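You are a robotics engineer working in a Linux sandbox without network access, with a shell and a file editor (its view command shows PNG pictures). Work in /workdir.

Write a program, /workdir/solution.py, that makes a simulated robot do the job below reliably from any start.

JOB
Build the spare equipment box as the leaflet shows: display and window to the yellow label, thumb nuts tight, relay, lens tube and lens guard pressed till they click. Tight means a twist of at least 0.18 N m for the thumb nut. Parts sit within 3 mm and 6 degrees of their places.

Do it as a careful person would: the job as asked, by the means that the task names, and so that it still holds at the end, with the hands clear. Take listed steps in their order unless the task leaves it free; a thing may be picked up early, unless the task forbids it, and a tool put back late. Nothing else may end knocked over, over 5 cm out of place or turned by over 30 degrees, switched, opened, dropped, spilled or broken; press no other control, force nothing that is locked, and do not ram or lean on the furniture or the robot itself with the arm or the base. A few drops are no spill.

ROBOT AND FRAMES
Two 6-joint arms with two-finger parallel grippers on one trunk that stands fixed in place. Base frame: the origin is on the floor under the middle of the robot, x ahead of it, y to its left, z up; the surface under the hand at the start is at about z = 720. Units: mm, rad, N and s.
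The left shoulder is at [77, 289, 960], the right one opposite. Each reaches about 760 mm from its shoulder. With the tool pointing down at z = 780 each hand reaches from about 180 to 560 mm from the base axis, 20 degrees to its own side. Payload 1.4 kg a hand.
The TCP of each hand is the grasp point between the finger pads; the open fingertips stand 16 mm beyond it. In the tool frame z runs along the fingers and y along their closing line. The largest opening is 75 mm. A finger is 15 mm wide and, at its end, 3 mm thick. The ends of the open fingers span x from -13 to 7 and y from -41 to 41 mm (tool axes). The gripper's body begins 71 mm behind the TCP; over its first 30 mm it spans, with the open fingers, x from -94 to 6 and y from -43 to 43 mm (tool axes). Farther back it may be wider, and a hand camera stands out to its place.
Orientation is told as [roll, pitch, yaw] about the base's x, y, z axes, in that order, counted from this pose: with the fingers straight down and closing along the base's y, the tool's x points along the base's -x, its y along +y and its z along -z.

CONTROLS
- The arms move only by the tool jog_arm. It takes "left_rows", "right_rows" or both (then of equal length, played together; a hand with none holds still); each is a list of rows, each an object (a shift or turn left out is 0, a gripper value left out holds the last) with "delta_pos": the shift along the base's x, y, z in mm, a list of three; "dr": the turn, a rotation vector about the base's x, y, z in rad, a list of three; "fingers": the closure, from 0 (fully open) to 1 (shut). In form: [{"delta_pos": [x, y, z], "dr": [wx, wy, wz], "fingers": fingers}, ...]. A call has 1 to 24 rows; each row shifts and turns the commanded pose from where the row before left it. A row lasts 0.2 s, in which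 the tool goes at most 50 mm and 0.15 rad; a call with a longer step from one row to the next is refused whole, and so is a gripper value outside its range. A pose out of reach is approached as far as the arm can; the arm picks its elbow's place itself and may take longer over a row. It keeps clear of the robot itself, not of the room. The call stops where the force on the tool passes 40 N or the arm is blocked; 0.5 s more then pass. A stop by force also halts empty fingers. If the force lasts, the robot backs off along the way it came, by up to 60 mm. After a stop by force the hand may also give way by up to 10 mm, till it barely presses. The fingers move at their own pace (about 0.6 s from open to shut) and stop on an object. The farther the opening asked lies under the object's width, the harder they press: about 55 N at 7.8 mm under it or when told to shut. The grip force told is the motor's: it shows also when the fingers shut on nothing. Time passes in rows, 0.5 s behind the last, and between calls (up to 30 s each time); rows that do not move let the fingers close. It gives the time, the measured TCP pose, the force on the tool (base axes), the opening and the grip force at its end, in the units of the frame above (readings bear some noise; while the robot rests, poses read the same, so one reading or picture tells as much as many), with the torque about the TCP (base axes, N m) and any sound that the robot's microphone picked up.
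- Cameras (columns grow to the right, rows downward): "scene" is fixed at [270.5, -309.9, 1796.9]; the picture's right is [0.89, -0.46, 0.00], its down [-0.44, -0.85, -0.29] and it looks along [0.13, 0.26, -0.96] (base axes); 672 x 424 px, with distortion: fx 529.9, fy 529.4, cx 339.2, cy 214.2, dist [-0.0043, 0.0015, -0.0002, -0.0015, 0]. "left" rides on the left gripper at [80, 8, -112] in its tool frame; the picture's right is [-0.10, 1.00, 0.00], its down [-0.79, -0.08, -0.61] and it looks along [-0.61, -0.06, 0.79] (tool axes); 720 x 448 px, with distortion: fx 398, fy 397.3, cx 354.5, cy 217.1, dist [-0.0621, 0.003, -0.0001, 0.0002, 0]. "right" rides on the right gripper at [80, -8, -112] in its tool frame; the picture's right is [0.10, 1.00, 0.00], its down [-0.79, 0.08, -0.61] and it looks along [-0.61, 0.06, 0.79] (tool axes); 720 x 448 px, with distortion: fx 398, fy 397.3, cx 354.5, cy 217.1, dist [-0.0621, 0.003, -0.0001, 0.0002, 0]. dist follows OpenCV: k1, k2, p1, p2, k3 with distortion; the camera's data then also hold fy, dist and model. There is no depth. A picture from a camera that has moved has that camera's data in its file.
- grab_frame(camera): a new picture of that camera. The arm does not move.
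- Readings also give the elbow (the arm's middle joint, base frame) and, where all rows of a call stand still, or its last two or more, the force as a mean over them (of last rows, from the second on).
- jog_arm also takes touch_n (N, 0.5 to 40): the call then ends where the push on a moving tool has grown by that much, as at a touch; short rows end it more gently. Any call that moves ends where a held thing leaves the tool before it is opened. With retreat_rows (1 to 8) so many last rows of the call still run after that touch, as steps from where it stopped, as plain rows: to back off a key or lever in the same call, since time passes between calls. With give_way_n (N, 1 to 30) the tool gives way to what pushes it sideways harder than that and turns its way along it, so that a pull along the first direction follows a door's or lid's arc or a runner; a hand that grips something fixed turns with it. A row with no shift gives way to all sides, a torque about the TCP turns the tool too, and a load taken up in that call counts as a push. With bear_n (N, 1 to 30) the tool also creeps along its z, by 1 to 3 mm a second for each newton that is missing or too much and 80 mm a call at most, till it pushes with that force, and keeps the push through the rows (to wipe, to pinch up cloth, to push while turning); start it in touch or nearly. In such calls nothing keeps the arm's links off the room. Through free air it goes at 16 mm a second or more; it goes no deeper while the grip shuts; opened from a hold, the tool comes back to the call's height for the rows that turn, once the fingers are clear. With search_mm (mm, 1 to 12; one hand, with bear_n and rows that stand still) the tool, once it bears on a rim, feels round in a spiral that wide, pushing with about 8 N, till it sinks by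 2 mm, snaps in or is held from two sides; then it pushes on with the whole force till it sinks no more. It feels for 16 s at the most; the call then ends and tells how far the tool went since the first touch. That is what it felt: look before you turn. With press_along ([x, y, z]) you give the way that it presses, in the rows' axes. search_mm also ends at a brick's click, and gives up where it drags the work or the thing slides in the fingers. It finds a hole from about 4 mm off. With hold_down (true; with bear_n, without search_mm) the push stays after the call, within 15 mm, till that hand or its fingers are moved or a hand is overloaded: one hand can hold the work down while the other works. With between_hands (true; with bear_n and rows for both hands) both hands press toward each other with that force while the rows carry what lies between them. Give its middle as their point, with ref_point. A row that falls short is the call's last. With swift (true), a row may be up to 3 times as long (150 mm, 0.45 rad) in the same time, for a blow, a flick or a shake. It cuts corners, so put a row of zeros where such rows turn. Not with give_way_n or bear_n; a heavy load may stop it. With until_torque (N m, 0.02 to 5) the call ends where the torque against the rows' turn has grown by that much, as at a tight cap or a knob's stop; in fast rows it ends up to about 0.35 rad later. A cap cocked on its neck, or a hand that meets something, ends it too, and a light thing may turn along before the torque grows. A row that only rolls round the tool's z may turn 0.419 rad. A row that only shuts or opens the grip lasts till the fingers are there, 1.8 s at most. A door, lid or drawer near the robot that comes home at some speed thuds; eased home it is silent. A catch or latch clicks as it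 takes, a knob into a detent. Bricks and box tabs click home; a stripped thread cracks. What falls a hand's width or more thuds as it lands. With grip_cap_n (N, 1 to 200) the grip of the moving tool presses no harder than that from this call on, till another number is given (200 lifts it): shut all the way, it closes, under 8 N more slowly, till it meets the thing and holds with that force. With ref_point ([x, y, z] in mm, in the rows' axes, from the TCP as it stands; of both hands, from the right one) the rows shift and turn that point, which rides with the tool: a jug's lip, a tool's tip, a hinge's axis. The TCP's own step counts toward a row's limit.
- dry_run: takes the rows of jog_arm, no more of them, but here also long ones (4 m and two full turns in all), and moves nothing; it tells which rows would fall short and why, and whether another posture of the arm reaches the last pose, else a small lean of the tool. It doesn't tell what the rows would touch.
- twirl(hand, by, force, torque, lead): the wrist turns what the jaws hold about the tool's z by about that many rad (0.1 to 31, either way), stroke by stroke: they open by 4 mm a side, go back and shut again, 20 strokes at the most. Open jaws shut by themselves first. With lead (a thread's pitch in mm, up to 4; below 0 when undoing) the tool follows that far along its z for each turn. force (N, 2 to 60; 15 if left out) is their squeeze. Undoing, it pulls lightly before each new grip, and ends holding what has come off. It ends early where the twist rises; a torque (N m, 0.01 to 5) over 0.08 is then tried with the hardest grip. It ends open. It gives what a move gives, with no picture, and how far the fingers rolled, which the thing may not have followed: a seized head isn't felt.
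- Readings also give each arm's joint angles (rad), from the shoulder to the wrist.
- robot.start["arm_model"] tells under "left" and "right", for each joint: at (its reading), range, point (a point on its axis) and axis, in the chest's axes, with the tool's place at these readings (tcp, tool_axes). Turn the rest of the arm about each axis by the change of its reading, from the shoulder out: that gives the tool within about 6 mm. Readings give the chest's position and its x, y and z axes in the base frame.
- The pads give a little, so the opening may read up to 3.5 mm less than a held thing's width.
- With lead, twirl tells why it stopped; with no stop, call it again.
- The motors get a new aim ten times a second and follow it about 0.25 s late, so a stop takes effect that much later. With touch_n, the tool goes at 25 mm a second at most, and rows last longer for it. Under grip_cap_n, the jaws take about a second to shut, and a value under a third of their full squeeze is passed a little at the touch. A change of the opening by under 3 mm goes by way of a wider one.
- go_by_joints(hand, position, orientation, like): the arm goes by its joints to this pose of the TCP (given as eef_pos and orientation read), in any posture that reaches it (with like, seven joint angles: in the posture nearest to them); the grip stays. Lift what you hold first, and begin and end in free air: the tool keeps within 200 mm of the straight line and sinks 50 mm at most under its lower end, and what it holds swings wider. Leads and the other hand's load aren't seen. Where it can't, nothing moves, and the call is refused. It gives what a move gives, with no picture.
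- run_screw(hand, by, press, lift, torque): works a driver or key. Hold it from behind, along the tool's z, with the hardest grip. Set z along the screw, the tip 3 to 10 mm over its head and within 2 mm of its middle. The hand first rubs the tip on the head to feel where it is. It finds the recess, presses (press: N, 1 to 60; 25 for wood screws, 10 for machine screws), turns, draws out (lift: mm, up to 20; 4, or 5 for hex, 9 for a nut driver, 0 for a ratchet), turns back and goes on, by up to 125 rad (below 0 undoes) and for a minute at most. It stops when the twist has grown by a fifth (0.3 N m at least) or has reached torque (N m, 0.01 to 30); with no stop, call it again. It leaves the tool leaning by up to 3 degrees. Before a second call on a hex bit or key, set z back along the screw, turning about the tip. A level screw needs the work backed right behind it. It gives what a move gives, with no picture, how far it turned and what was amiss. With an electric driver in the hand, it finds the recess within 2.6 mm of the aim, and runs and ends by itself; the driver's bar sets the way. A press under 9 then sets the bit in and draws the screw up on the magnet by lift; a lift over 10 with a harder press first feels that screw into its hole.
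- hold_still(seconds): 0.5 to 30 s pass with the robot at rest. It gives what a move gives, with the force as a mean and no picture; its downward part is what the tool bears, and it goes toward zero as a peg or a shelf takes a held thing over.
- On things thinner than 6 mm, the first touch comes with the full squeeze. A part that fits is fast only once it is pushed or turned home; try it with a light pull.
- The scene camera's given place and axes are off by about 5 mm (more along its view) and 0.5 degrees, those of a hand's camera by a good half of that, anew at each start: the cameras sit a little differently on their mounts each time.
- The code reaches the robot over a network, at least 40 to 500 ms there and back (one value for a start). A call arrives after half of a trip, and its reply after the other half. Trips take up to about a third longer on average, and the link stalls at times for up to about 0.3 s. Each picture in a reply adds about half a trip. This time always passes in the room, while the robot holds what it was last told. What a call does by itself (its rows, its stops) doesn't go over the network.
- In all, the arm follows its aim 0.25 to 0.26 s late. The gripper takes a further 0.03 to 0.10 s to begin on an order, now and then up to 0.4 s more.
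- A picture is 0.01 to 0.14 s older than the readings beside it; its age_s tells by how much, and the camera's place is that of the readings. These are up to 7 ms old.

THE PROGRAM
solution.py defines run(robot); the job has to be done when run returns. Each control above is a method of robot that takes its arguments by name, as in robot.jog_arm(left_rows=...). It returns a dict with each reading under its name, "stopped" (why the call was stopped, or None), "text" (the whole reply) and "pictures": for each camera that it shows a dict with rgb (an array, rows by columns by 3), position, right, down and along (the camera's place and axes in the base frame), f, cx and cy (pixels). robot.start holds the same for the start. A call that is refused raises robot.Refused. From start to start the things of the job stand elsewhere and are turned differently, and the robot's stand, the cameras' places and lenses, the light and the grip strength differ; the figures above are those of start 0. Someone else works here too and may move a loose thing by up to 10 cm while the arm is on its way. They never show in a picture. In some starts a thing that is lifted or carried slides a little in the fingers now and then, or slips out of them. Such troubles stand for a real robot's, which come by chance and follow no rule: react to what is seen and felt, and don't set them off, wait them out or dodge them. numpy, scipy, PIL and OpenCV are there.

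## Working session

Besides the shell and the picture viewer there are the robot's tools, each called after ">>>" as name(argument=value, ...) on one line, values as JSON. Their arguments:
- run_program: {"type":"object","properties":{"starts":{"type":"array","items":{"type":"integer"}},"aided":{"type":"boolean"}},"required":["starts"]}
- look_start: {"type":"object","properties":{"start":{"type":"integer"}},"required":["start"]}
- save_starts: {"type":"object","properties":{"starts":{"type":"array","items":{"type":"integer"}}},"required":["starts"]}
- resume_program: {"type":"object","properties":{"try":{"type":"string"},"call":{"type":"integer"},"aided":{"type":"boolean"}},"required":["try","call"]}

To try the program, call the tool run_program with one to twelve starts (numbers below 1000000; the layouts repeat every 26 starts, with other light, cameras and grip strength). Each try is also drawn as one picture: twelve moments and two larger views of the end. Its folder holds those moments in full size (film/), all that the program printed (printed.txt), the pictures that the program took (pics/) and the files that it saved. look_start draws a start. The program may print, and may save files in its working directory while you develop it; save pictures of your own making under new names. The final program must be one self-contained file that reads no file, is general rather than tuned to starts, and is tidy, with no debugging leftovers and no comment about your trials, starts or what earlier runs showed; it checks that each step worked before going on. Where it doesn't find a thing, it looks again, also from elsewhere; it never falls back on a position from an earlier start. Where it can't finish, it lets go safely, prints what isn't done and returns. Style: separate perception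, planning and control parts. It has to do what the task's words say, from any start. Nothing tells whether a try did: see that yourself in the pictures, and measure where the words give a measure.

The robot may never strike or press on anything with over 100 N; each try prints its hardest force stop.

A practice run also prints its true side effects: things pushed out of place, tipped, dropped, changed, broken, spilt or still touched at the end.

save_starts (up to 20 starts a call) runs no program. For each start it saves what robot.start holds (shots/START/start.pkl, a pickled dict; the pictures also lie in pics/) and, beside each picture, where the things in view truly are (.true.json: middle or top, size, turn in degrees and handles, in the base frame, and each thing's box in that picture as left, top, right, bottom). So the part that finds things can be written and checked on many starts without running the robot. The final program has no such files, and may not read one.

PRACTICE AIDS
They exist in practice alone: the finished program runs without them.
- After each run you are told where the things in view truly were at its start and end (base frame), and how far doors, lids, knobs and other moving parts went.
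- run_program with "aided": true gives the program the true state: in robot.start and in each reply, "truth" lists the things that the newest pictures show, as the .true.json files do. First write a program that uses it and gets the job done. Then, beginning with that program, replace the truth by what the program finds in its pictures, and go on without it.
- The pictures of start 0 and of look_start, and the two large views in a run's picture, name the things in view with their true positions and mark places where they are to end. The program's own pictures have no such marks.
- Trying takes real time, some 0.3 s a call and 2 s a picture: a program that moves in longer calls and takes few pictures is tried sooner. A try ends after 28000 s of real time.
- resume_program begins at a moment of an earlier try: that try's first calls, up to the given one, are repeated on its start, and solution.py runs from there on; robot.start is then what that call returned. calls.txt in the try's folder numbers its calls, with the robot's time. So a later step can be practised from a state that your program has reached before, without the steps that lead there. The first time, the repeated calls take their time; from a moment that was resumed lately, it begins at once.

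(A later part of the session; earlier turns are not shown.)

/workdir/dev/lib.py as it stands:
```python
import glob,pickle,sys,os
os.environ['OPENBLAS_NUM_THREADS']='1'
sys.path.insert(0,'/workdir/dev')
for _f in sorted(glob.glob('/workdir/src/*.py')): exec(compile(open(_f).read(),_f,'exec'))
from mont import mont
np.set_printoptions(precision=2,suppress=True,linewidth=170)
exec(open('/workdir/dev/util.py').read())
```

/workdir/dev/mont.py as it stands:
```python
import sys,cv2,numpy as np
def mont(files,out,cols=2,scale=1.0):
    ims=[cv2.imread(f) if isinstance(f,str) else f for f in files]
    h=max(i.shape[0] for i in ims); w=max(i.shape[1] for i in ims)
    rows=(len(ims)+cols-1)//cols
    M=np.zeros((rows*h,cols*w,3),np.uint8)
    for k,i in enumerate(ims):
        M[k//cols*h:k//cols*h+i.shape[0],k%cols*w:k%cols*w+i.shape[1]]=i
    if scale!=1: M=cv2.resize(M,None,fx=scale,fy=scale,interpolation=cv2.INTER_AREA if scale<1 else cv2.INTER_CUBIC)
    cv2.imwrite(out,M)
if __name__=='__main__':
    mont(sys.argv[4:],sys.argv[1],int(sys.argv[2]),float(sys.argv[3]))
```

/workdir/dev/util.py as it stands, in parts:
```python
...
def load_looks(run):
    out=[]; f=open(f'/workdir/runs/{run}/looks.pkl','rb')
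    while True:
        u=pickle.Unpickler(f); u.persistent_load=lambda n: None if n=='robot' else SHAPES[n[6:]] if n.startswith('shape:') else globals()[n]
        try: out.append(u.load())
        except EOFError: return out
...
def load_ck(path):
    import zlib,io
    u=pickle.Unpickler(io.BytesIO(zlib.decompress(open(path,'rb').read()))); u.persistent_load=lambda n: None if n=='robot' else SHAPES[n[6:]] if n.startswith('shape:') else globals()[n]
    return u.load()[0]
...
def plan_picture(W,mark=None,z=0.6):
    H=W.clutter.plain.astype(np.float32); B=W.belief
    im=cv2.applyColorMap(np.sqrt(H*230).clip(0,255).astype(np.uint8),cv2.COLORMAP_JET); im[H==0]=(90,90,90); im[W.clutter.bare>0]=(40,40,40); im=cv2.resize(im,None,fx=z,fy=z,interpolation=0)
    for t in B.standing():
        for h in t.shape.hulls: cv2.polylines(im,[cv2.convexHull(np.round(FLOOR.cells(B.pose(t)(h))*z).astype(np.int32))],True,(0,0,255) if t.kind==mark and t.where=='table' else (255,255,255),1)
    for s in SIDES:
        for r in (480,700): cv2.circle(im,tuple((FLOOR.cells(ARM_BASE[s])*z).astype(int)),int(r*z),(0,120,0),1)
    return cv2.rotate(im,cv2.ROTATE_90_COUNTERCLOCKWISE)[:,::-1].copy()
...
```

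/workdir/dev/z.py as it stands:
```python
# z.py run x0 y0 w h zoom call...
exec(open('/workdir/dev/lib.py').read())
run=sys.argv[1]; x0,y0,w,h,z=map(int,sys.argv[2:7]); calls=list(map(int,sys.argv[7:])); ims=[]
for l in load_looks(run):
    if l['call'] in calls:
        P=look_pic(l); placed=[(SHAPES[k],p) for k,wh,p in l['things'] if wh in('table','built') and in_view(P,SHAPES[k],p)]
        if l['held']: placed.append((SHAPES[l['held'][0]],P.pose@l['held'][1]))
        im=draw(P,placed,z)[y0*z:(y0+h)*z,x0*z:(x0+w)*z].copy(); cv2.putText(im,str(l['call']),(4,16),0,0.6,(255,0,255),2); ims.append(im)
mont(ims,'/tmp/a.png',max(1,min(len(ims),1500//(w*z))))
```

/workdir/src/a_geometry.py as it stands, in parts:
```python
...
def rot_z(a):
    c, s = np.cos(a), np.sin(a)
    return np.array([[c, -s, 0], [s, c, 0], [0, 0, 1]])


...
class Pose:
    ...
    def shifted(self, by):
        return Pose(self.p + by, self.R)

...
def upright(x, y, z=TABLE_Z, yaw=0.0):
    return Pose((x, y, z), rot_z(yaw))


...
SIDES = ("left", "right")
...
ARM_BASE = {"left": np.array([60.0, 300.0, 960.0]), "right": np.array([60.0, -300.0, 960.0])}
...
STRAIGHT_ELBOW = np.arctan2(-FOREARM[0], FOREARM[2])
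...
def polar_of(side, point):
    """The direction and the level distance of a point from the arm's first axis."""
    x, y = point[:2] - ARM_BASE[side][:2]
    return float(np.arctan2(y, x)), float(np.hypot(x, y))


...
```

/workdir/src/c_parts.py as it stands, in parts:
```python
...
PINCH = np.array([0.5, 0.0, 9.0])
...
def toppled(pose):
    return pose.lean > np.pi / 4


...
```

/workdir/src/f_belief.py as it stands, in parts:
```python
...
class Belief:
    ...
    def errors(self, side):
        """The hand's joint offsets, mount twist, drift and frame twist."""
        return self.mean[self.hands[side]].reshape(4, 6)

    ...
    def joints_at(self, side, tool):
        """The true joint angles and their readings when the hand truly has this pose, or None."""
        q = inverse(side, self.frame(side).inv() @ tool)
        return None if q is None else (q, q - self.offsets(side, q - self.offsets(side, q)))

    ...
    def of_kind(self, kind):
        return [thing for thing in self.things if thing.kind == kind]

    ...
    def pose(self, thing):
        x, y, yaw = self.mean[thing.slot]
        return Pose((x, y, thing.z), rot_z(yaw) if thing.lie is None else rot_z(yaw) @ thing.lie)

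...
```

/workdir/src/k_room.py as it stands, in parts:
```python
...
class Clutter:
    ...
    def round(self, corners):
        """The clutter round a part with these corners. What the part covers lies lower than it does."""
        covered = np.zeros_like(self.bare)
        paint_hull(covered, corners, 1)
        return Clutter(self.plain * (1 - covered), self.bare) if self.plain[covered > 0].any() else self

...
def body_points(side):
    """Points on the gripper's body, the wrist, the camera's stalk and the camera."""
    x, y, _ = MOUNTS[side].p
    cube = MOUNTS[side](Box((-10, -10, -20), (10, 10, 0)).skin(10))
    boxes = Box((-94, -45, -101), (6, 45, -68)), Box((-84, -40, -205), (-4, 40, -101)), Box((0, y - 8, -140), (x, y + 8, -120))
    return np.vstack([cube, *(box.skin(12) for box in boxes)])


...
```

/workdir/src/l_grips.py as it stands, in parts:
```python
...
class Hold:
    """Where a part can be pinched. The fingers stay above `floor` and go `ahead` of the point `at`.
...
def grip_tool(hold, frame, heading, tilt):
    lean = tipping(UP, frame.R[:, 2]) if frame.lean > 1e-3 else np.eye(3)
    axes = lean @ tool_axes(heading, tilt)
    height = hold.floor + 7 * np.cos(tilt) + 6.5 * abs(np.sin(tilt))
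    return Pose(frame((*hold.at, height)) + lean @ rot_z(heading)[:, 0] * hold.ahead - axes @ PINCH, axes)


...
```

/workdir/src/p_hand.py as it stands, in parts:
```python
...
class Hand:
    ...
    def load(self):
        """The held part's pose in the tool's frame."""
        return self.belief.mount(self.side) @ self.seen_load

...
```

```bash
cd /workdir; cat > dev/t4.py <<'EOF'
exec(open('/workdir/dev/lib.py').read())
W=load_ck(glob.glob('/workdir/runs/032_start87/ck/*survey*')[0]); B=W.belief
for side in SIDES:
  print(side,np.degrees(B.errors(side)[0]).round(1))
  for floor in (4,6,8,15,22,36.6,38.6):
    row=[]
    for tilt in range(46,76,2):
        tool=grip_tool(Hold(14,floor),upright(600,ARM_BASE[side][1]),0,np.radians(tilt)); low=tool(body_points(side))[:,2].min()-720
        out=[]
        for lim in (0.14,0.05):
            best=0
            for D in range(660,780,1):
                t=tool.shifted((60+D-600,0,0)); f=B.joints_at(side,t)
                if f and min(f[0][2],f[1][2])>STRAIGHT_ELBOW+lim: best=D
            out.append(best)
        if low>0: row.append(f'{tilt}:{out[0]}/{out[1]}({low:.0f})')
    print(floor,' '.join(row[-7:]))
W=load_ck(glob.glob('/workdir/runs/032_start87/ck/*survey*')[0]); B=W.belief
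t=max(B.of_kind('sleeve'),key=lambda t:min(polar_of(s,B.pose(t).p)[1] for s in SIDES)); print(B.pose(t).p,[polar_of(s,B.pose(t).p) for s in SIDES])
mont([plan_picture(W,'sleeve',0.8)],'/tmp/a.png',1)
EOF
python dev/t4.py; python - <<'EOF'
import pickle,glob
f=sorted(glob.glob('/workdir/shots/*/start.pkl'))[0]; s=pickle.load(open(f,'rb')); print(f); 
for j in s['arm_model']['right']['joints'] if 'joints' in s['arm_model']['right'] else [s['arm_model']['right']]: print(j)
EOF
```

```text
left [-0.1 -0.2  0.1 -3.6 -0.4 -1.8]
4 46:671/672(30) 48:677/679(25) 50:684/685(20) 52:690/691(15) 54:696/697(9) 56:702/703(3)
6 46:671/672(32) 48:678/679(27) 50:684/685(22) 52:690/692(17) 54:696/698(11) 56:702/703(5)
8 46:671/672(34) 48:678/679(29) 50:684/685(24) 52:691/692(19) 54:697/698(13) 56:702/703(7) 58:708/709(1)
15 48:678/679(36) 50:685/686(31) 52:691/692(26) 54:697/698(20) 56:703/704(14) 58:708/710(8) 60:714/715(2)
22 50:685/686(38) 52:691/692(33) 54:697/699(27) 56:703/705(21) 58:709/710(15) 60:714/715(9) 62:719/720(4)
36.6 56:704/705(36) 58:710/711(30) 60:715/716(24) 62:720/722(18) 64:725/726(12) 66:730/731(7) 68:734/735(1)
38.6 56:704/705(38) 58:710/711(32) 60:715/717(26) 62:721/722(20) 64:725/727(14) 66:730/731(9) 68:734/735(3)
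right [ 0.1 -0.3  0.1  2.   0.9 -0.5]
4 46:693/694(30) 48:700/701(25) 50:707/708(20) 52:713/714(15) 54:719/720(9) 56:725/726(3)
6 46:693/694(32) 48:700/701(27) 50:707/708(22) 52:713/714(17) 54:719/720(11) 56:725/726(5)
8 46:693/694(34) 48:700/701(29) 50:707/708(24) 52:713/714(19) 54:719/720(13) 56:725/726(7) 58:731/732(1)
15 48:700/701(36) 50:707/708(31) 52:713/715(26) 54:720/721(20) 56:726/727(14) 58:731/732(8) 60:736/738(2)
22 50:707/708(38) 52:714/715(33) 54:720/721(27) 56:726/727(21) 58:732/733(15) 60:737/738(9) 62:742/743(4)
36.6 56:726/728(36) 58:732/733(30) 60:738/739(24) 62:743/744(18) 64:748/749(12) 66:752/754(7) 68:757/758(1)
38.6 56:727/728(38) 58:732/734(32) 60:738/739(26) 62:743/744(20) 64:748/749(14) 66:753/754(9) 68:757/758(3)
[788.41 159.91 720.  ] [(-0.19000090087868649, 741.7581719169277), (0.5631823738479793, 861.4518232202511)]
/workdir/shots/0/start.pkl
{'at': [0.4468, 0.11589, 0.0, 1.59139, 1.43204, 1.56696, 0.44541], 'range': [[-2.58309, 3.01942], [-1.53589, 2.05949], [0.0, 0.0], [0.03491, 3.05433], [-1.53589, 1.53589], [0.03491, 3.10669], [-2.05949, 2.05949]], 'point': [[60.0, -300.0, -40.9], [78.0, -291.3, 0.0], [78.0, -291.3, 0.0], [105.6, -278.1, 262.2], [331.8, -169.8, 288.3], [367.6, -152.6, 214.4], [332.0, -169.6, 179.0]], 'axis': [[0.0, 0.0, 1.0], [-0.432, 0.9019, 0.0], [0.0, 0.0, 0.0], [-0.432, 0.9019, 0.0], [-0.432, 0.9019, 0.0], [-0.9019, -0.432, -0.0023], [0.0004, 0.0045, -1.0]], 'slides': [False, False, False, False, False, False, False], 'tcp': [288.1, -169.0, 48.0], 'tool_axes': [[-1.0, -0.0013, -0.0004], [-0.0013, 1.0, 0.0044], [0.0004, 0.0045, -1.0]]}
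```

View /tmp/a.png

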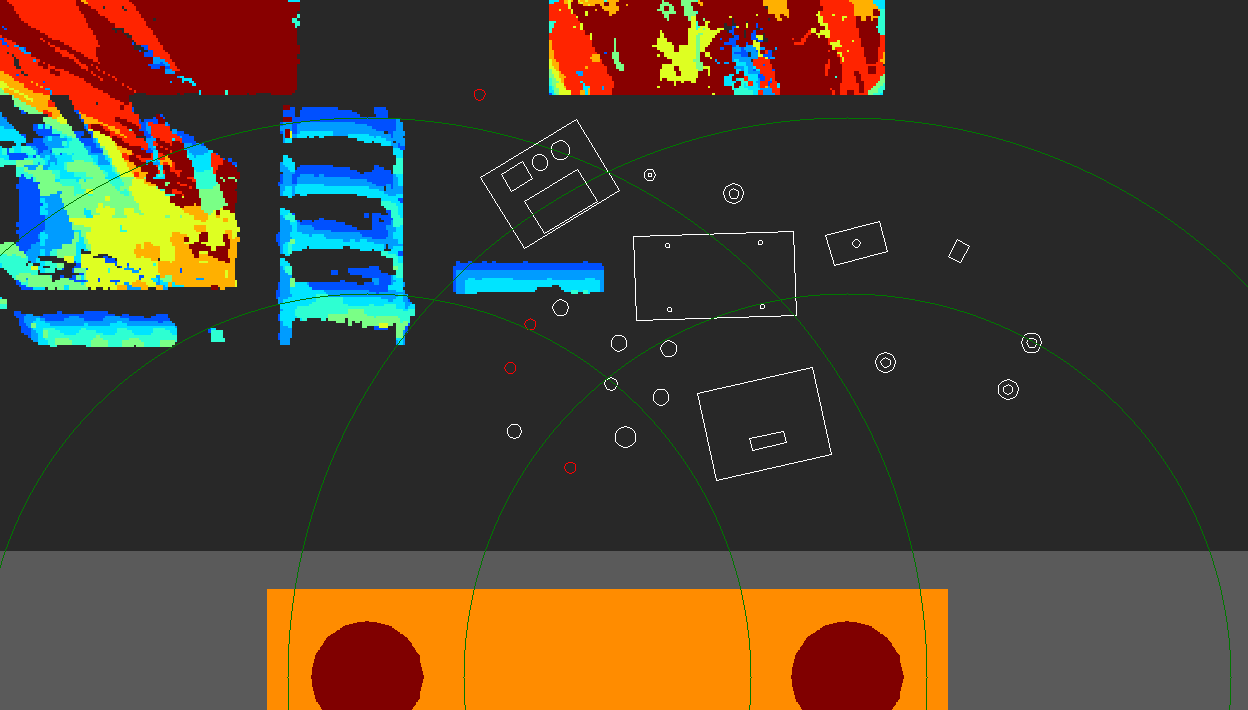

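```bash
cd /workdir; cat > dev/t5.py <<'EOF'
exec(open('/workdir/dev/lib.py').read())
import re
rows=[]
for run in sorted(glob.glob('/workdir/runs/03[02]_start*')):
    name=run.split('/')[-1]
    try: L=load_looks(name)
    except Exception as e: continue
    byc={l['call']:l for l in L}; lines=open(run+'/log.txt').read().split('\n')
    for i,line in enumerate(lines):
        m=re.search(r'\] *(?:grasp|pick) (\w+)#(\d+) G\((\w+) w([\d.]+) t(-?\d+) h(-?\d+) o\d+ c[\d.]+ at\[([^\]]*)\]',line)
        if not m or ' grasp' not in line: continue
        kind,idx,side,w,t,h=m[1],int(m[2]),m[3],float(m[4]),int(m[5]),int(m[6]); z=float(m[7].split()[2]); calls=[]
        for l2 in lines[i+1:i+40]:
            if re.search(r'\] +look ',l2): calls.append(int(l2[1:].split()[0]))
            if len(calls)==3: break
        if len(calls)<3 or calls[2] not in byc: continue
        l=byc[calls[2]]; pose=l['things'][idx][2]
        if toppled(pose) or kind in('plate','hood'): continue
        d=rot_z(-np.radians(h))@(l['tool'](PINCH)-pose.p)
        rows.append((t,kind,w,d[0],d[1],l['tool'].p[2]-z,name,calls[2],polar_of(side,pose.p)[1]))
for lo,hi in ((-60,-1),(0,0),(1,30),(31,45),(46,70)):
    a=np.array([r[3:6] for r in rows if lo<=r[0]<=hi and r[2]!=24])
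    if len(a): print(lo,hi,len(a),'mean',a.mean(0),'sd',a.std(0),'max',np.abs(a).max(0))
for r in rows:
    if r[8]>670 or r[2]==9.5: print(r[0],r[1],r[2],np.array(r[3:6]).round(1),r[6],r[7],round(r[8]))
EOF
python dev/t5.py
```

```text
(no output)
```

```bash
cd /workdir; grep -n -m3 -A22 'pick ' runs/032_start85/log.txt | cut -c1-220 | head -60; cat dev/cheat.py | head -60
```

```text
119:[62 94s]   pick guard#20 G(left w26 t54 h-12 o46 c9.0 at[709.  60. 739.] )
120-[62 94s]    park right
121-[63 126s]       ~ jog_a r 9 [-194.   -34.3   32.2]  at [210.3, -502.4, 983.7] F [1.7, -1.5, 1.1] M [-0.01, 0.02, -0.02] op 0.1  
122-[64 131s]      ~ jog_a l 24 [ 472.4 -337.2  -51. ]  at [687.0, 161.8, 932.5] F [-10.4, 2.2, -2.3] M [0.01, 0.01, -0.05] op 46.0  
123-[65 134s]      ~ jog_a l 10 [  24.2 -102.8 -143.3]  at [710.2, 57.8, 789.5] F [-8.4, 3.9, 1.4] M [0.02, 0.0, -0.05] op 46.0  
124-[66 134s]      look guard#20:0.86/85 plate#5:0.76/112[-2.   0.6] bracket#0:0.62/80[-1.2  0.2] drier#9:0.64/46[-0.7  0.3] | low:  tool [708.2  58.8 785.1]
125-[67 136s]      ~ jog_a l 3 [  0.1  -0.1 -32.1]  at [711.2, 57.8, 757.5] F [-9.9, 4.4, 2.6] M [0.02, 0.04, 0.03] op 46.0  
126-[68 136s]      look guard#20:0.87/75 damper#1:0.79/104[-2.1  0.8] plate#5:0.79/167[-2.   0.6] bracket#0:0.64/85[-0.6 -0.3] | low:  tool [709.4  58.4 753.8]
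127-[69 138s]      ~ jog_a l 4 [ -0.2   0.6 -13.8]  at [710.5, 58.0, 743.8] F [-4.9, 2.0, 1.3] M [0.0, 0.02, 0.01] op 46.0  
128-[70 138s]      look guard#20:0.63/60 damper#1:0.80/126[-2.2  0.8] plate#5:0.69/161[-2.1  0.5] bracket#0:0.66/71[-0.5 -0.3] | low:  tool [708.8  58.7 739.8]
129-[71 139s]      ~ jog_a l 2 [0. 0. 0.]  at [711.1, 58.4, 744.3] F [-1.9, 0.9, 1.3] M [0.02, 0.0, 0.01] op 0.0  
130-[72 141s]      ~ jog_a l 2 [0. 0. 0.]  at [711.1, 57.9, 744.2] F [-4.5, 1.5, 2.3] M [0.01, -0.03, 0.02] op 46.1  
131-[72 141s]    TROUBLE the fingers missed the guard
132-[73 142s]   ~ jog_a l 4 [ 0.6 -0.  42.6]  at [710.9, 57.8, 783.2] F [-6.1, 1.4, -0.6] M [-0.03, -0.02, 0.01] op 46.1  
133-[73 142s] clear_away guard#20
134-[73 142s]  carry M(guard#20 G(left w26 t54 h-12 o46 c9.0 at[709.  60. 739.] ) -> P([494. 184. 720.] y-3) h-15)
135:[73 142s]   pick guard#20 G(left w26 t54 h-12 o46 c9.0 at[709.  60. 739.] )
136-[73 142s]    park right
137-[74 145s]      ~ jog_a l 3 [0.3 0.7 2.1]  at [711.5, 59.0, 785.4] F [2.7, -1.1, -0.6] M [0.02, 0.01, 0.02] op 46.1  
138-[75 145s]      look guard#20:0.02/93 plate#5:0.77/137[-2.1  0.5] bracket#0:0.67/81[-0.5 -0.3] drier#9:0.69/43[-0.8  0.4] | low:  tool [708.8  58.5 780.1]
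139-[75 145s]    TROUBLE the guard is not where it was
140-[75 145s] GAVE UP far guard the guard is not where it was
141-[75 145s] FAR drier#9 685
142-[75 145s] clear_away drier#9
143-[75 145s]  make_way drier#9 [G(right w18 t50 h16 o38 c12.6 at[ 713. -115.  759.] ['bracket#0']) G(right w18 t52 h16 o38 c12.7 at[ 713. -115.  759.] ['bracket#0']) G(right w18 t50 h24 o38 c12.8 at[ 713. -116.  759.] [
144-[75 145s]   TROUBLE the drier is out of reach
145-[75 145s] clear_away drier#9
146-[75 145s]  make_way drier#9 [G(right w18 t50 h16 o38 c12.6 at[ 713. -115.  759.] ['bracket#0']) G(right w18 t52 h16 o38 c12.7 at[ 713. -115.  759.] ['bracket#0']) G(right w18 t50 h24 o38 c12.8 at[ 713. -116.  759.] [
147-[75 145s]   TROUBLE the drier is out of reach
148-[75 145s] GAVE UP far drier the drier is out of reach
149-[75 145s] DROP nut#16
150:[75 145s] pick nut#16 G(right w25 t0 h16 o45 c0.0 at[ 443. -187.  740.] )
151-[75 145s]  park left
152-[76 158s]     ~ jog_a l 24 [-334.3  447.9  184.5]  at [377.6, 507.6, 972.2] F [4.0, 1.8, 0.4] M [0.06, 0.0, 0.06] op 46.1  
153-[77 160s]     ~ jog_a l 10 [-161.6  -10.    12.7]  at [215.5, 498.0, 984.4] F [1.5, 2.2, 1.3] M [0.03, 0.03, -0.01] op 46.1  
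154-[78 165s]    ~ jog_a r 22 [ 234.4  318.5 -197.5]  at [444.7, -182.6, 786.8] F [1.8, 0.9, 1.4] M [0.01, 0.03, -0.01] op 45.2  
155-[79 165s]    look nut#16:0.49/73[-0.5  0.4] nut#19:0.71/72[-1.1  0.6] cell#8:0.83/64[-0.3  0.5] sleeve#12:0.91/63[-1.1  0.6] | low:  tool [ 443.4 -186.6  785.6]
156-[80 167s]    ~ jog_a r 3 [ -0.3  -0.5 -31.3]  at [444.5, -182.8, 755.9] F [-0.3, 0.4, 1.0] M [-0.02, 0.05, 0.0] op 45.2  
157-[81 167s]    look nut#16:0.45/78[-0.5  0.4] nut#19:0.67/70[-1.   0.6] cell#8:0.90/40[-0.2  0.5] sleeve#12:0.88/52[-1.1  0.6] | low:  tool [ 443.  -186.7  754.5]
158-[82 169s]    ~ jog_a r 2 [ -0.   -0.7 -13.7]  at [443.2, -183.4, 741.5] F [-4.1, -0.7, 1.5] M [-0.04, -0.01, -0.06] op 45.2  
159-[83 169s]    look nut#16:0.46/83[-0.4  0.4] nut#19:0.70/57[-0.9  0.5] cell#8:0.96/21[-0.2  0.5] sleeve#12:0.87/61[-1.1  0.6] | low:  tool [ 441.8 -187.2  740.2]
160-[84 170s]    ~ jog_a r 2 [0. 0. 0.]  at [443.1, -184.2, 741.9] F [-2.5, -0.9, 0.3] M [0.02, -0.01, -0.01] op 23.2  
161-[85 170s]    look nut#16:0.61/50[-0.4  0.3] nut#19:0.67/77[-0.9  0.6] cell#8:0.95/10[-0.2  0.5] sleeve#12:0.89/83[-1.1  0.6] | low:  tool [ 441.6 -187.5  740.5]
162-[86 172s]    ~ jog_a r 2 [-0.6 -0.7 20.2]  at [443.1, -184.0, 759.8] F [5.5, 1.3, -2.8] M [-0.01, 0.02, -0.03] op 23.2  
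163-[87 174s]   ~ jog_a r 6 [ 28.2  36.1 105. ]  at [472.3, -148.5, 866.8] F [-3.9, -1.0, -0.4] M [-0.02, -0.07, -0.03] op 37.0 the held thing left the tool (INJECTED) 
164-[87 174s] GAVE UP drop the nut slipped from the fingers
165-[87 174s] seek nut#16
166-[87 174s]  park left
167-[88 176s]    ~ jog_a r 5 [-60.6 -13.5  40.2]  at [409.4, -163.3, 906.4] F [4.2, 1.0, 0.4] M [0.0, 0.03, -0.01] op 0.2  
168-[89 176s]    look nut#19:0.75/53[-0.9  0.6] cell#8:0.91/27[-0.1  0.6] sleeve#12:0.91/59[-1.1  0.6] sleeve#11:0.91/60[-1. -0.] | low:  tool [ 407.8 -167.8  904.2]
169-[89 176s]  park left
170-[90 179s]    ~ jog_a r 11 [ 37.6 -40.    0.8]  at [448.1, -202.1, 908.1] F [1.4, 0.5, 0.3] M [0.01, -0.02, -0.04] op 0.2  
171-[91 179s]    look nut#19:0.42/45[-0.9  0.4] cell#8:0.90/51[-0.1  0.5] nut#18:0.71/53[89.5 15.4] gauge#6:0.67/31[-0.7  0.3] | low: guard#20:0.10/37 tool [ 444.1 -206.4  905.3]
172-[91 179s]  LOCATE nut#16 2 w0.29 (array([ 443.9, -187.2,  729.5]), 'lean0') true ([445.0, -187.0, 727.0], [720.0, 735.0], 0) 6.2s
def trace_all():
    trace(Watcher,'survey','park','seek','search_table','adopt','face'); trace(Mover,'pick','put_down','clear_away','pull','set_aside','draw_bracket')
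    trace(Builder,'fit','enter','push_home','screw','retake'); trace(Builder,'bring','sink','tighten',result=True); patch_look(Watcher)
def quick_survey(W):
    "mock only: takes the hands' errors and the places from the mock"
    M=W.hands['left'].robot.robot; B=W.belief
    for h in W.hands.values(): h.glide(h.swing(h.command,polar_tool(h.side,*PARK),FAST),0); h.parked=True
    B.mean[:48]=M.B.mean[:48]; B.doubt(dict.fromkeys(SIDES,0.1),1.0)
    M.order=[]
    for k,p,_ in M.things: t=[t for t in B.of_kind(k) if t.where=='lost'][0]; B.put(t,p,shift=1,turn=1); M.order.append(t)
    W.clutter=Clutter(*M.maps); W.table_colours=dict.fromkeys(SIDES,np.array([98,128,108.]))
def go_blind():
    "mock only: no pictures, the belief is set from the mock"
    def sync(W,all=False):
        M=W.hands['left'].robot.robot; B=W.belief
        for t,(k,p,_) in zip(M.order,M.things):
            if t.where=='held':
                for h in W.hands.values():
                    if h.thing is t: h.seen_load=(h.tool@B.mount(h.side)).inv()@p
            elif t.where!='lost' or all: B.put(t,p,'table' if t.where=='lost' else t.where)
    class P: pass
    def look(W,hand,ignored=()):
        sync(W); p=P(); p.pose=hand.tool@W.belief.mount(hand.side); D.npic+=1; return p,{}
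    def seek(W,thing,radius=0.0): sync(W,True)
    Watcher.look=look; Watcher.seek=seek
```

```bash
cd /workdir; sed -i "s/ or ' grasp' not in line//" dev/t5.py; python dev/t5.py
```

```text
0 0 126 mean [-0.15  0.03  0.02] sd [0.76 0.65 0.82] max [5.73 2.05 2.96]
1 30 12 mean [0.38 1.82 2.33] sd [0.56 5.86 5.02] max [ 1.43 21.13 18.75]
31 45 14 mean [0.11 0.07 0.16] sd [1.67 0.7  1.06] max [5.63 1.92 1.95]
46 70 15 mean [-14.94 -19.86   1.43] sd [55.22 73.93  3.88] max [221.5  296.45  15.46]
0 gauge 9.5 [-0.7  1.  -1.3] 030_start56 332 450
0 gauge 9.5 [0.4 0.2 1. ] 030_start58 348 449
54 nut 25.0 [ 0.3 -1.5  0.8] 030_start58 681 695
56 sleeve 14.0 [ 0.1  0.  -0.4] 032_start65 70 708
56 sleeve 14.0 [ 0.7  1.3 -0.7] 032_start65 87 707
41 gauge 9.5 [-0.   0.6 -0.2] 032_start66 68 642
0 gauge 9.5 [-0.4 -0.1 -0.3] 032_start66 94 493
0 gauge 9.5 [ 0.7  0.4 -0.2] 032_start66 103 493
50 guard 26.0 [ 1.  -0.7  3.1] 032_start67 360 690
56 drier 18.0 [-0.4  0.2  0.3] 032_start70 68 698
54 damper 20.0 [0.6 0.9 0.4] 032_start71 68 690
58 drier 18.0 [ 0.4 -0.   1. ] 032_start77 68 708
56 sleeve 14.0 [ 0.1 -1.2 -1.3] 032_start77 86 691
56 tube 16.0 [-0.  -1.9  0.5] 032_start81 70 703
54 guard 26.0 [-5.1 -1.   0.8] 032_start85 70 704
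54 guard 26.0 [-221.5 -296.5   15.5] 032_start85 81 704
41 cell 14.0 [-5.6 -0.  -1.1] 032_start87 68 675
10 gauge 9.5 [1.4 0.3 2.3] 032_start87 267 504
```

```bash
cd /workdir; for f in runs/03[02]_start*/log.txt; do echo "$f: $(grep -E 'pick (plate|hood|gauge)|TROUBLE the (plate|hood|gauge) slipped|INJECTED' $f | sed -E 's/.*pick (\w+)#[0-9]+ G\(\w+ (w[0-9.]+ t-?[0-9]+).*/\1:\2/; s/.*INJECTED.*/INJ/; s/.*TROUBLE the (\w+) slipped.*/SLIP(\1)/' | tr '\n' ',')"; done
```

```text
runs/030_start52/log.txt: plate:w23.4 t46,plate:w46.7 t0,gauge:w39.5 t0,hood:w15 t28,hood:w15 t0,
runs/030_start53/log.txt: 
runs/030_start54/log.txt: 
runs/030_start55/log.txt: 
runs/030_start56/log.txt: plate:w23.4 t20,plate:w46.7 t0,gauge:w9.5 t0,
runs/030_start57/log.txt: plate:w46.7 t28,plate:w46.7 t0,SLIP(plate),
runs/030_start58/log.txt: plate:w46.7 t35,plate:w46.7 t0,gauge:w39.5 t20,gauge:w9.5 t0,hood:w44 t28,hood:w15 t0,
runs/030_start60/log.txt: plate:w46.7 t20,plate:w46.7 t0,SLIP(plate),
runs/030_start62/log.txt: gauge:w39.5 t0,
runs/030_start63/log.txt: 
runs/032_start65/log.txt: INJ,INJ,
runs/032_start66/log.txt: gauge:w9.5 t41,SLIP(gauge),gauge:w9.5 t0,gauge:w9.5 t0,hood:w44 t28,INJ,INJ,gauge:w41.50000000000006 t0,INJ,gauge:w41.50000000000006 t0,gauge:w41.5 t0,gauge:w41.50000000000003 t0,gauge:w41.50000000000003 t0,gauge:w41.50000000000006 t0,gauge:w41.5 t0,gauge:w41.50000000000006 t0,gauge:w41.50000000000006 t0,gauge:w41.5 t0,gauge:w41.50000000000006 t0,
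runs/032_start67/log.txt: hood:w15 t56,INJ,INJ,INJ,INJ,INJ,hood:w15 t0,INJ,INJ,gauge:w39.5 t0,INJ,INJ,INJ,plate:w46.7 t41,INJ,gauge:w39.5 t0,plate:w46.7 t46,
runs/032_start68/log.txt: plate:w46.7 t28,plate:w46.7 t0,INJ,plate:w46.7 t0,plate:w46.7 t0,plate:w46.7 t0,plate:w46.7 t0,plate:w46.7 t0,plate:w46.7 t0,plate:w46.7 t0,plate:w46.7 t0,plate:w46.7 t0,plate:w46.7 t0,
runs/032_start69/log.txt: INJ,INJ,plate:w23.4 t56,INJ,INJ,INJ,INJ,INJ,INJ,INJ,gauge:w39.5 t0,INJ,gauge:w41.500000000000114 t0,
runs/032_start70/log.txt: INJ,hood:w15 t0,INJ,INJ,INJ,INJ,
runs/032_start71/log.txt: hood:w44 t20,INJ,plate:w3.5 t35,INJ,INJ,INJ,INJ,
runs/032_start77/log.txt: INJ,gauge:w39.5 t0,INJ,gauge:w41.50000000000006 t0,gauge:w41.50000000000006 t0,gauge:w41.50000000000006 t0,gauge:w41.50000000000006 t0,gauge:w41.5 t0,gauge:w41.5 t0,gauge:w41.5 t0,gauge:w41.50000000000006 t0,plate:w23.4 t46,INJ,plate:w3.5 t28,
runs/032_start81/log.txt: plate:w3.5 t35,INJ,INJ,INJ,INJ,INJ,INJ,INJ,gauge:w39.5 t10,INJ,hood:w44 t41,INJ,plate:w46.7 t0,INJ,gauge:w39.5 t10,
runs/032_start85/log.txt: INJ,INJ,INJ,INJ,gauge:w39.5 t10,INJ,gauge:w39.5 t0,hood:w15 t66,INJ,hood:w15 t35,INJ,
runs/032_start87/log.txt: hood:w44 t0,INJ,INJ,plate:w3.5 t54,INJ,INJ,INJ,INJ,INJ,gauge:w39.5 t0,INJ,gauge:w9.5 t10,INJ,INJ,INJ,
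```

```bash
cd /workdir; for s in 57 60; do grep -B22 -A8 'TROUBLE the plate slipped' runs/030_start$s/log.txt | cut -c1-260; echo; done; grep -B16 -A3 -m1 'TROUBLE the gauge slipped' runs/032_start66/log.txt | cut -c1-260
```

```text
[317 549s]      ~ jog_a l 15 [ -93.4   40.4 -185.4]  at [313.0, 471.8, 768.0] F [-0.4, -0.9, -0.2] M [-0.07, 0.0, -0.01] op 46.0  
[318 549s]      look  | low:  tool [314.2 470.  765.1]
[318 549s]      held P([300.6 492.5 741.7] y39) true [302.0, 492.0] [741.0, 757.0] yaw 39.0 tilt 0 [([357.0, -28.0], -50.0)]
[319 550s]      ~ jog_a l 2 [  1.1   2.3 -17.3]  at [313.1, 474.6, 750.8] F [0.3, -0.1, 0.1] M [-0.08, 0.02, 0.0] op 46.0  
[320 551s]      ~ jog_a l 2 [ 0.8  0.6 -4.8]  at [313.9, 474.8, 746.7] F [-2.9, -2.9, 6.2] M [-0.05, -0.02, 0.04] op 46.0  
[321 554s]      ~ jog_a l 2 [0. 0. 0.]  at [314.0, 474.5, 747.0] F [1.2, -0.5, 0.5] M [-0.02, 0.0, 0.01] op 57.1  
[322 555s]      ~ jog_a l 3 [-0.2 -0.8 23.3]  at [317.4, 475.3, 769.9] F [0.3, 0.2, -3.8] M [0.01, -0.04, 0.0] op 57.1  
[323 555s]      look plate#5:0.79/442[-0.3 -0.4] | low:  tool [318.8 474.  765.7]
[323 555s]   -> M(plate#5 G(left w46.7 t0 h39 o67 c0.0 at[319. 475. 742.] ) -> P([356.9 -26.8 755. ] y-50) h-50)
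[323 555s]  pick plate#5 G(left w46.7 t0 h39 o67 c0.0 at[319. 475. 742.] )
[323 555s]   park right
[324 560s]     ~ jog_a l 8 [ 2.3  1.3 17.2]  at [319.7, 478.9, 788.1] F [-1.9, -0.7, 1.0] M [0.03, -0.01, 0.0] op 67.1  
[325 560s]     look plate#5:0.78/386[-0.7  0.1] | low:  tool [321.3 477.2 786.2]
[326 562s]     ~ jog_a l 3 [ -1.7  -0.4 -30.9]  at [318.5, 478.3, 757.0] F [1.0, 0.8, 1.7] M [0.0, 0.03, 0.02] op 67.1  
[327 562s]     look plate#5:0.76/432[-0.3  0.3] | low:  tool [320.3 476.8 754.8]
[328 563s]     ~ jog_a l 2 [ -0.6  -1.  -12. ]  at [317.9, 476.9, 746.3] F [-1.7, 0.3, 0.0] M [-0.01, 0.01, 0.0] op 67.1  
[329 563s]     look plate#5:0.74/417[-0.1  0.3] | low:  tool [319.7 476.2 743.9]
[330 565s]     ~ jog_a l 2 [0. 0. 0.]  at [317.8, 477.3, 745.6] F [0.1, -0.1, -0.3] M [-0.04, 0.05, 0.0] op 46.7  
[331 565s]     look plate#5:0.75/441[0.  0.9] | low:  tool [320.  476.4 743.4]
[332 566s]     ~ jog_a l 2 [ 0.1  0.2 19.9]  at [318.0, 476.6, 762.8] F [0.9, -0.4, -3.7] M [0.01, -0.04, -0.03] op 46.7  
[332 566s]  park right
[333 569s]    ~ jog_a l 24 [  95.7 -412.5  100.3]  at [398.6, 392.1, 837.5] F [4.6, 1.2, 0.1] M [-0.03, 0.01, 0.02] op 0.3 stopped in row 13 (left hand): the held thing left the tool; the commanded pose is now the measured one stopped in row 13 (left hand): th
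[333 569s]  TROUBLE the plate slipped from the fingers
[333 569s] fit Seat(plate (0.0, 0.0, 35.0))
[333 569s]  seek plate#5
[333 569s]   park right
[334 571s]     ~ jog_a l 5 [-67.   -4.9  68.4]  at [330.4, 386.3, 906.3] F [2.6, 0.0, 0.8] M [0.01, 0.0, 0.03] op 0.3  
[335 571s]     look tube#10:0.93/46 | low:  tool [330.2 384.8 905.8]
[335 571s]   park right
[336 574s]     ~ jog_a l 11 [ 45.4 -33.2  -0.1]  at [375.2, 354.3, 905.4] F [3.1, 0.2, 1.2] M [-0.01, 0.0, -0.02] op 0.3  
[337 574s]     look  | low:  tool [375.7 353.9 904.6]

[346 632s]      ~ jog_a l 9 [ -26.8    6.4 -128.5]  at [324.1, 351.5, 774.6] F [0.6, 0.1, -0.7] M [-0.04, -0.02, 0.0] op 46.1  
[347 632s]      look sleeve#13:0.91/73[-2.2 -0.1] | low:  tool [323.8 348.1 768.2]
[347 632s]      held P([302.2 362.7 744.3] y60) true [303.0, 363.0] [743.0, 759.0] yaw 60.0 tilt 0 [([353.0, -32.0], -37.0)]
[348 633s]      ~ jog_a l 2 [  0.    0.1 -19.2]  at [323.5, 351.3, 753.7] F [0.2, 0.0, -0.7] M [-0.02, -0.03, -0.01] op 46.1  
[349 634s]      ~ jog_a l 2 [ 0.3  0.5 -4.6]  at [323.3, 351.7, 749.9] F [-3.4, -1.9, 7.3] M [0.1, 0.02, 0.16] op 46.1  
[350 635s]      ~ jog_a l 2 [0. 0. 0.]  at [323.4, 351.7, 748.7] F [-1.1, 0.3, 1.0] M [-0.02, 0.06, -0.01] op 56.7  
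[351 636s]      ~ jog_a l 2 [-0.3 -0.  21.8]  at [324.1, 351.2, 769.7] F [0.6, 0.4, -2.2] M [-0.06, -0.03, -0.03] op 56.7  
[352 636s]      look plate#5:0.77/450[-0.7 -0.3] sleeve#13:0.92/64[-2.2 -0.1] | low:  tool [323.9 349.  762.9]
[352 636s]   -> M(plate#5 G(left w46.7 t0 h60 o67 c0.2 at[325. 351. 742.] ) -> P([352.3 -31.6 755. ] y-37) h-37)
[352 636s]  pick plate#5 G(left w46.7 t0 h60 o67 c0.2 at[325. 351. 742.] )
[352 636s]   park right
[353 640s]     ~ jog_a l 6 [ 0.4  3.8 15.9]  at [325.5, 355.8, 786.2] F [-2.3, -0.1, 0.1] M [0.04, 0.01, 0.01] op 66.4  
[354 640s]     look plate#5:0.77/389[-1.  -0.2] sleeve#13:0.81/90[-2.2 -0.1] drier#9:0.62/11[-2.2  0. ] | low:  tool [326.7 350.4 785. ]
[355 642s]     ~ jog_a l 3 [ -1.3   1.4 -30.1]  at [325.6, 357.4, 756.9] F [0.6, -0.7, 0.9] M [0.01, 0.04, 0.05] op 66.4  
[356 642s]     look plate#5:0.75/432[-0.9 -0.2] sleeve#13:0.93/65[-2.2 -0.1] drier#9:0.79/1[-2.2  0. ] | low:  tool [327.1 351.9 755.6]
[357 644s]     ~ jog_a l 2 [ -1.5  -0.7 -12.8]  at [323.5, 356.5, 743.7] F [-0.4, 0.5, 1.5] M [-0.01, 0.02, 0.03] op 66.4  
[358 644s]     look plate#5:0.70/424[-0.8 -0.2] sleeve#13:0.93/42[-2.2 -0.1] | low:  tool [325.5 351.4 742.6]
[359 645s]     ~ jog_a l 2 [0. 0. 0.]  at [323.5, 356.0, 743.8] F [0.4, 0.1, 0.7] M [0.0, -0.08, 0.01] op 46.8  
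[360 645s]     look plate#5:0.72/439[-0.6 -0.2] sleeve#13:0.93/42[-2.2 -0.1] | low:  tool [325.6 351.4 742.6]
[361 646s]     ~ jog_a l 2 [ 0.4 -0.3 20. ]  at [323.4, 355.8, 762.2] F [1.4, 0.0, -4.0] M [-0.02, -0.12, -0.04] op 46.8  
[361 646s]  park right
[362 652s]    ~ jog_a l 24 [  42.  -379.   112.8]  at [368.7, -15.2, 876.3] F [2.0, -2.4, -0.9] M [-0.02, -0.01, 0.0] op 0.0 stopped in row 24 (left hand): the held thing left the tool; the commanded pose is now the measured one stopped in row 24 (left hand): 
[362 652s]  TROUBLE the plate slipped from the fingers
[362 652s] fit Seat(plate (0.0, 0.0, 35.0))
[362 652s]  seek plate#5
[362 652s]   park right
[363 654s]     ~ jog_a l 5 [-41.8  61.2  32.9]  at [324.2, 45.3, 909.7] F [1.1, -1.1, 0.5] M [-0.01, -0.02, 0.02] op 0.0  
[364 654s]     look damper#2:0.60/49[-1.5  0.3] damper#1:0.85/45[-1.4 -0.1] bracket#0:0.60/179[-0.8  0.3] sleeve#12:0.79/23[-1.7  0.4] | low:  tool [323.9  55.1 905.4]
[364 654s]   park left
[365 660s]      ~ jog_a l 22 [-115.8  462.7   71.5]  at [212.0, 509.4, 981.7] F [-2.1, -2.4, -2.0] M [0.03, -0.03, -0.06] op 0.0  
[366 665s]     ~ jog_a r 23 [121.3 466.  -73.3]  at [335.0, -23.6, 911.6] F [-2.3, -3.1, -0.4] M [-0.01, 0.01, -0.03] op 0.0  

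[62 103s]   clear_away gauge#6 [] [damper#1]
[62 103s]    carry M(gauge#6 G(right w9.5 t41 h24 o30 c5.2 at[640. -37. 774.] ) -> P([302. -68. 720.] y-131) h89)
[62 103s]     pick gauge#6 G(right w9.5 t41 h24 o30 c5.2 at[640. -37. 774.] )
[62 103s]      park left
[63 138s]        ~ jog_a r 22 [ 236.8  429.9 -132.4]  at [641.9, -38.5, 818.7] F [4.7, 2.8, 0.3] M [-0.07, 0.08, -0.03] op 28.9  
[64 138s]        look gauge#6:0.60/124[ 0.7 -2.6] damper#1:0.70/18[ 1.3 -2. ] bracket#0:0.57/60[ 1.1 -1.8] sleeve#14:0.66/76[ 1.5 -2.1] | low:  tool [641.6 -39.3 813. ]
[65 140s]        ~ jog_a r 3 [ -1.4   1.9 -30.8]  at [639.2, -35.7, 788.0] F [0.0, 0.4, 1.6] M [-0.03, 0.02, -0.03] op 28.9  
[66 140s]        look gauge#6:0.49/178[ 0.8 -2.6] damper#1:0.87/17[ 1.3 -2. ] relay#7:0.57/80 bracket#0:0.60/59[ 1.1 -1.8] | low:  tool [639.9 -38.1 783.1]
[67 142s]        ~ jog_a r 1 [-0.3  1.4 -8.9]  at [639.1, -34.2, 778.6] F [-10.5, -3.4, 1.0] M [-0.06, 0.06, -0.01] op 28.9  
[68 142s]        look gauge#6:0.46/190[ 0.8 -2.5] damper#1:0.87/20[ 1.3 -2. ] relay#7:0.62/98 bracket#0:0.56/61[ 1.1 -1.8] | low:  tool [639.6 -36.3 773.8]
[69 144s]        ~ jog_a r 2 [0. 0. 0.]  at [640.0, -33.9, 778.7] F [-4.1, -1.3, 0.9] M [-0.03, -0.04, -0.02] op 8.7  
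[70 144s]        look gauge#6:0.47/170[ 0.2 -1.7] damper#1:0.79/20[ 1.3 -2. ] relay#7:0.62/99 bracket#0:0.57/62[ 1.1 -1.8] | low:  tool [640.3 -36.2 773.6]
[71 146s]        ~ jog_a r 2 [ 0.8  0.5 19.8]  at [636.2, -35.2, 792.1] F [0.4, -0.6, -3.1] M [0.01, -0.03, 0.0] op 8.7  
[71 146s]     put_down M(gauge#6 G(right w9.5 t41 h24 o30 c5.2 at[640. -37. 774.] ) -> P([302. -68. 720.] y-131) h89)
[71 146s]      park left
[72 150s]        ~ jog_a r 24 [-338.9  -34.1   94.6]  at [472.4, -32.2, 929.5] F [-5.7, -2.1, 0.2] M [0.0, 0.0, 0.02] op 0.2 stopped in row 16 (right hand): the held thing left the tool; the commanded pose is now the measured one heard: thud | stopped in row 1
[72 150s]      TROUBLE the gauge slipped from the fingers
[72 150s] clear_away damper#1
[72 150s]  carry M(damper#1 G(right w20 t46 h29 o40 c2.4 at[640.  19. 740.] ) -> P([410. -68. 720.] y5) h34)
[72 150s]   pick damper#1 G(right w20 t46 h29 o40 c2.4 at[640.  19. 740.] )
```

```bash
cd /workdir; grep -A40 'TROUBLE the plate slipped' runs/030_start60/log.txt | grep -v '~ jog\|park' | cut -c1-230 | head -30; cat dev/x.py; ls runs/030_start60 runs/030_start60/film | head -40
```

```text
[362 652s]  TROUBLE the plate slipped from the fingers
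[362 652s] fit Seat(plate (0.0, 0.0, 35.0))
[362 652s]  seek plate#5
[364 654s]     look damper#2:0.60/49[-1.5  0.3] damper#1:0.85/45[-1.4 -0.1] bracket#0:0.60/179[-0.8  0.3] sleeve#12:0.79/23[-1.7  0.4] | low:  tool [323.9  55.1 905.4]
[367 665s]     look damper#1:0.83/20[-1.4 -0.2] damper#2:0.76/45[-1.5  0.3] bracket#0:0.73/275[-0.8  0.2] damper#4:0.82/34[-1.1  0.3] | low:  tool [328.2 -19.  907.2]
[371 686s]     look damper#2:0.73/50[-1.6  0.2] damper#1:0.94/9[-1.4 -0.2] bracket#0:0.65/235[-0.8  0.2] damper#3:0.83/44[-1.2 -0.5] | low:  tool [319.2   1.7 904.8]
[373 702s]     look damper#2:0.61/46[-1.5  0.3] damper#3:0.76/43[-1.2 -0.4] bracket#0:0.67/230[-0.8  0.3] damper#1:0.89/42[-1.4 -0.2] | low:  tool [374.3  82.3 904.4]
[378 732s]     look damper#3:0.74/50[-1.2 -0.4] bracket#0:0.65/212[-0.8  0.3] damper#2:0.82/44[-1.6  0.2] damper#1:0.82/46[-1.4 -0.2] | low:  tool [380.  -46.2 906.8]
[378 732s]   search_table
[382 753s]      look sleeve#13:0.75/51[-2.1 -0. ] drier#9:0.59/12[-2.2  0.1] | low:  tool [229.5 497.4 971.7]
[384 755s]      look sleeve#13:0.79/53[-2.1 -0. ] drier#9:0.67/34[-2.1  0.1] sleeve#12:0.79/50[-1.6  0.5] sleeve#14:0.77/31[-1.7  0.5] | low:  tool [259.5 413.  979.5]
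[386 758s]      look sleeve#13:0.86/55[-2.1 -0. ] drier#9:0.73/37[-2.1  0.1] sleeve#11:0.79/55[-1.9 -0.4] sleeve#12:0.80/55[-1.6  0.5] | low:  tool [273.7 335.5 950. ]
[388 760s]      look sleeve#11:0.79/55[-1.9 -0.4] drier#9:0.81/37[-2.1  0.1] sleeve#13:0.76/55[-2.1 -0.1] sleeve#12:0.81/55[-1.6  0.5] | low:  tool [278.2 237.2 979.5]
# drop-recovery experiment: far picks, then each kind is released in mid-carry and stood up again
trace_all(); trace(Mover,'carry','make_way')
_locate=locate
def locate(belief,pictures,thing,*a):
    t0=time.process_time(); fit=_locate(belief,pictures,thing,*a)
    c=[t for t in D.truth if NAMES.get(t['name'])==thing.kind]; m=fit.pose(thing.shape.middle) if fit.pose else belief.pose(thing).p
    tr=min(c,key=lambda t:norm(np.array(t['centre'][:2])-m[:2])) if c else None
    note('LOCATE',short(thing),len(pictures),f'w{fit.weight:.2f}',fit.pose and (m,f'lean{np.degrees(fit.pose.lean):.0f}'),'true',tr and (tr['centre'],tr['foot_top_z'],tr['tilt']),f'{time.process_time()-t0:.1f}s')
    return fit
def stand_up(W,thing):
    for _ in range(5):
        W.find_strays()
        if thing.where=='lost': raise Trouble('lost')
        if thing.lie is None and thing.z<TABLE_Z+4: return
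        move,picks=righting_move(W.belief,W.room(thing),thing); note('righting',short(move),len(picks))
        if move: W.carry(move)
        else: W.make_way(thing,picks)
    raise Trouble('still not upright')
def drop(W,thing,rng):
    B=W.belief; picks=[g for g in picks_for(B,W.room(thing),thing) if not g.blockers]
    if not picks: return note('no free pick')
    hand=W.pick(thing,picks[0]); start=hand.tool; aim=B.pose(W.one('bracket')).p+(*rng.normal(size=2)*40,0)
    if norm((aim-start.p)[:2])<60: aim=aim-(80,0,0)
    for share in (1,0.8,0.6,0.4,0.2,0):
        p=start.p+share*(aim-start.p)*(1,1,0); turn=polar_of(hand.side,p)[0]-polar_of(hand.side,start.p)[0]
        goal=lifted(B,hand.side,Pose(p,rot_z(turn)@start.R),TABLE_Z+165)
        ends=goal and W.route(hand,goal)
        if ends: break
    a=hand.line(hand.command,ends[0],CARRY); b=hand.swing(a[-1],ends[1],CARRY)
    D.release=(len(a)+int(rng.uniform(0.1,1.0)*len(b))+1,hand.opening+14); hand.travel(ends,goal)
def run(robot):
    robot=Spy(robot); W=D.worker=Builder(robot); B=W.belief; out=[]
    rng=np.random.default_rng(int(abs(robot.start['left_eef_pos'][0])*10+robot.start['pictures']['left']['rgb'].sum()%1000))
    def attempt(tag,f,*a,tries=3):
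        try: W.persist(f,*a,tries=tries); return True
        except Trouble as e: note('GAVE UP',tag,e); out.append(f'{tag}:{e}')
        except Exception: note(traceback.format_exc()); out.append(f'{tag}:CRASH')
    def ck(tag):
        if D.save: W.refusal,keep=None,W.refusal; checkpoint(W,tag); W.refusal=keep
    if attempt('survey',W.survey):
        ck('survey'); reach=lambda t:min(polar_of(s,B.pose(t).p)[1] for s in SIDES)
        for t in sorted(B.standing([W.one('bracket')]),key=reach)[:-3:-1]: note('FAR',short(t),round(reach(t))); attempt(f'far {t.kind}',W.clear_away,t,tries=2)
        kinds=list(rng.permutation(['plate','hood','gauge','relay','cell','drier','tube','sleeve','damper','nut','guard']))
        for kind in kinds:
            if time.time()-D.t0>1900: break
            thing=min(B.of_kind(kind),key=reach); note('DROP',short(thing))
            if thing.where!='table': continue
            attempt('drop',drop,W,thing,rng,tries=1); out=[o for o in out if 'slipped' not in o]; D.release=None
            ok=attempt(kind,stand_up,W,thing,tries=2); tr=true_of(thing,B); note('RESULT',kind,ok,short(B.pose(thing)),tr and (tr['centre'],tr['tilt'])); ck(kind)
            if not ok:
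                if thing.where=='lost': thing.where='gone'
                thing.misses=0
            else: out.append(str(kind))
        attempt('clear',W.stand_clear)
    import resource
    print(f'calls {D.calls} cpu {time.process_time():.0f} rss {resource.getrusage(resource.RUSAGE_SELF).ru_maxrss//1024}',out)
runs/030_start60:
calls.txt
ck
film
film.png
log.txt
looks.pkl
ov
pics
printed.txt
solution.py

runs/030_start60/film:
00_0s.png
01_56s.png
02_129s.png
03_209s.png
04_293s.png
05_458s.png
06_629s.png
07_939s.png
08_1100s.png
09_1359s.png
10_1590s.png
11_1908s.png
```

```bash
cd /workdir; python dev/z.py 030_start60 0 0 720 448 1 364 367 369 371; cp /tmp/a.png /tmp/b.png; grep -n 'look' runs/032_start71/log.txt | awk -F'[][ ]' '$2>=105 && $2<=125' | cut -c1-200; python dev/z.py 032_start71 0 0 720 448 1 $(seq 108 122)
```

```text
199:[110 229s]    look drier#9:0.75/47[-0.6  0.1] gauge#6:0.66/107[-0.8 -0.3] sleeve#13:0.74/62[-0.3  0.2] damper#1:0.88/49[-0.3  0.1] | low:  tool [ 455.6 -142.8  904.7]
202:[112 232s]    look sleeve#13:0.72/65[-0.3  0.1] drier#9:0.68/47[-0.6  0.1] gauge#6:0.70/154[-0.7 -0.3] sleeve#14:0.60/62[-1.   0.4] | low:  tool [ 492.9 -184.3  905.6]
206:[114 249s]    look gauge#6:0.85/90[-0.7 -0.2] drier#9:0.77/47[-0.5  0.1] bracket#0:0.79/212[-1.   0.6] sleeve#13:0.68/59[-0.2  0.2] | low:  tool [458.4 -82.7 898.9]
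212:[118 279s]    look gauge#6:0.67/174[-0.7 -0.2] drier#9:0.66/47[-0.5  0.1] bracket#0:0.60/337[-1.   0.6] sleeve#13:0.35/8[-0.2  0.2] | low: tube#10:0.10/28 tool [429.8 -53.8 880.3]
216:[120 301s]    look sleeve#11:0.56/76[-0.6  0.1] bracket#0:0.38/311[-0.9  0.6] drier#9:0.71/28[-0.5  0.1] gauge#6:0.69/145[-0.6 -0.2] | low: sleeve#13:0.17/34 sleeve#14:0.19/55 tool [523.6  20.8 84
222:[123 334s]     look damper#2:0.97/5[-0.8  0.1] damper#4:0.82/35[-1.1  0.4] | low:  tool [229.1 497.2 968.5]
225:[125 336s]     look damper#2:0.88/39[-0.8  0.1] damper#4:0.90/37[-1.1  0.4] cell#8:0.87/29[-1.   0.3] damper#3:0.89/37[-0.6  0.4] | low:  tool [260.4 413.3 979.7]
```

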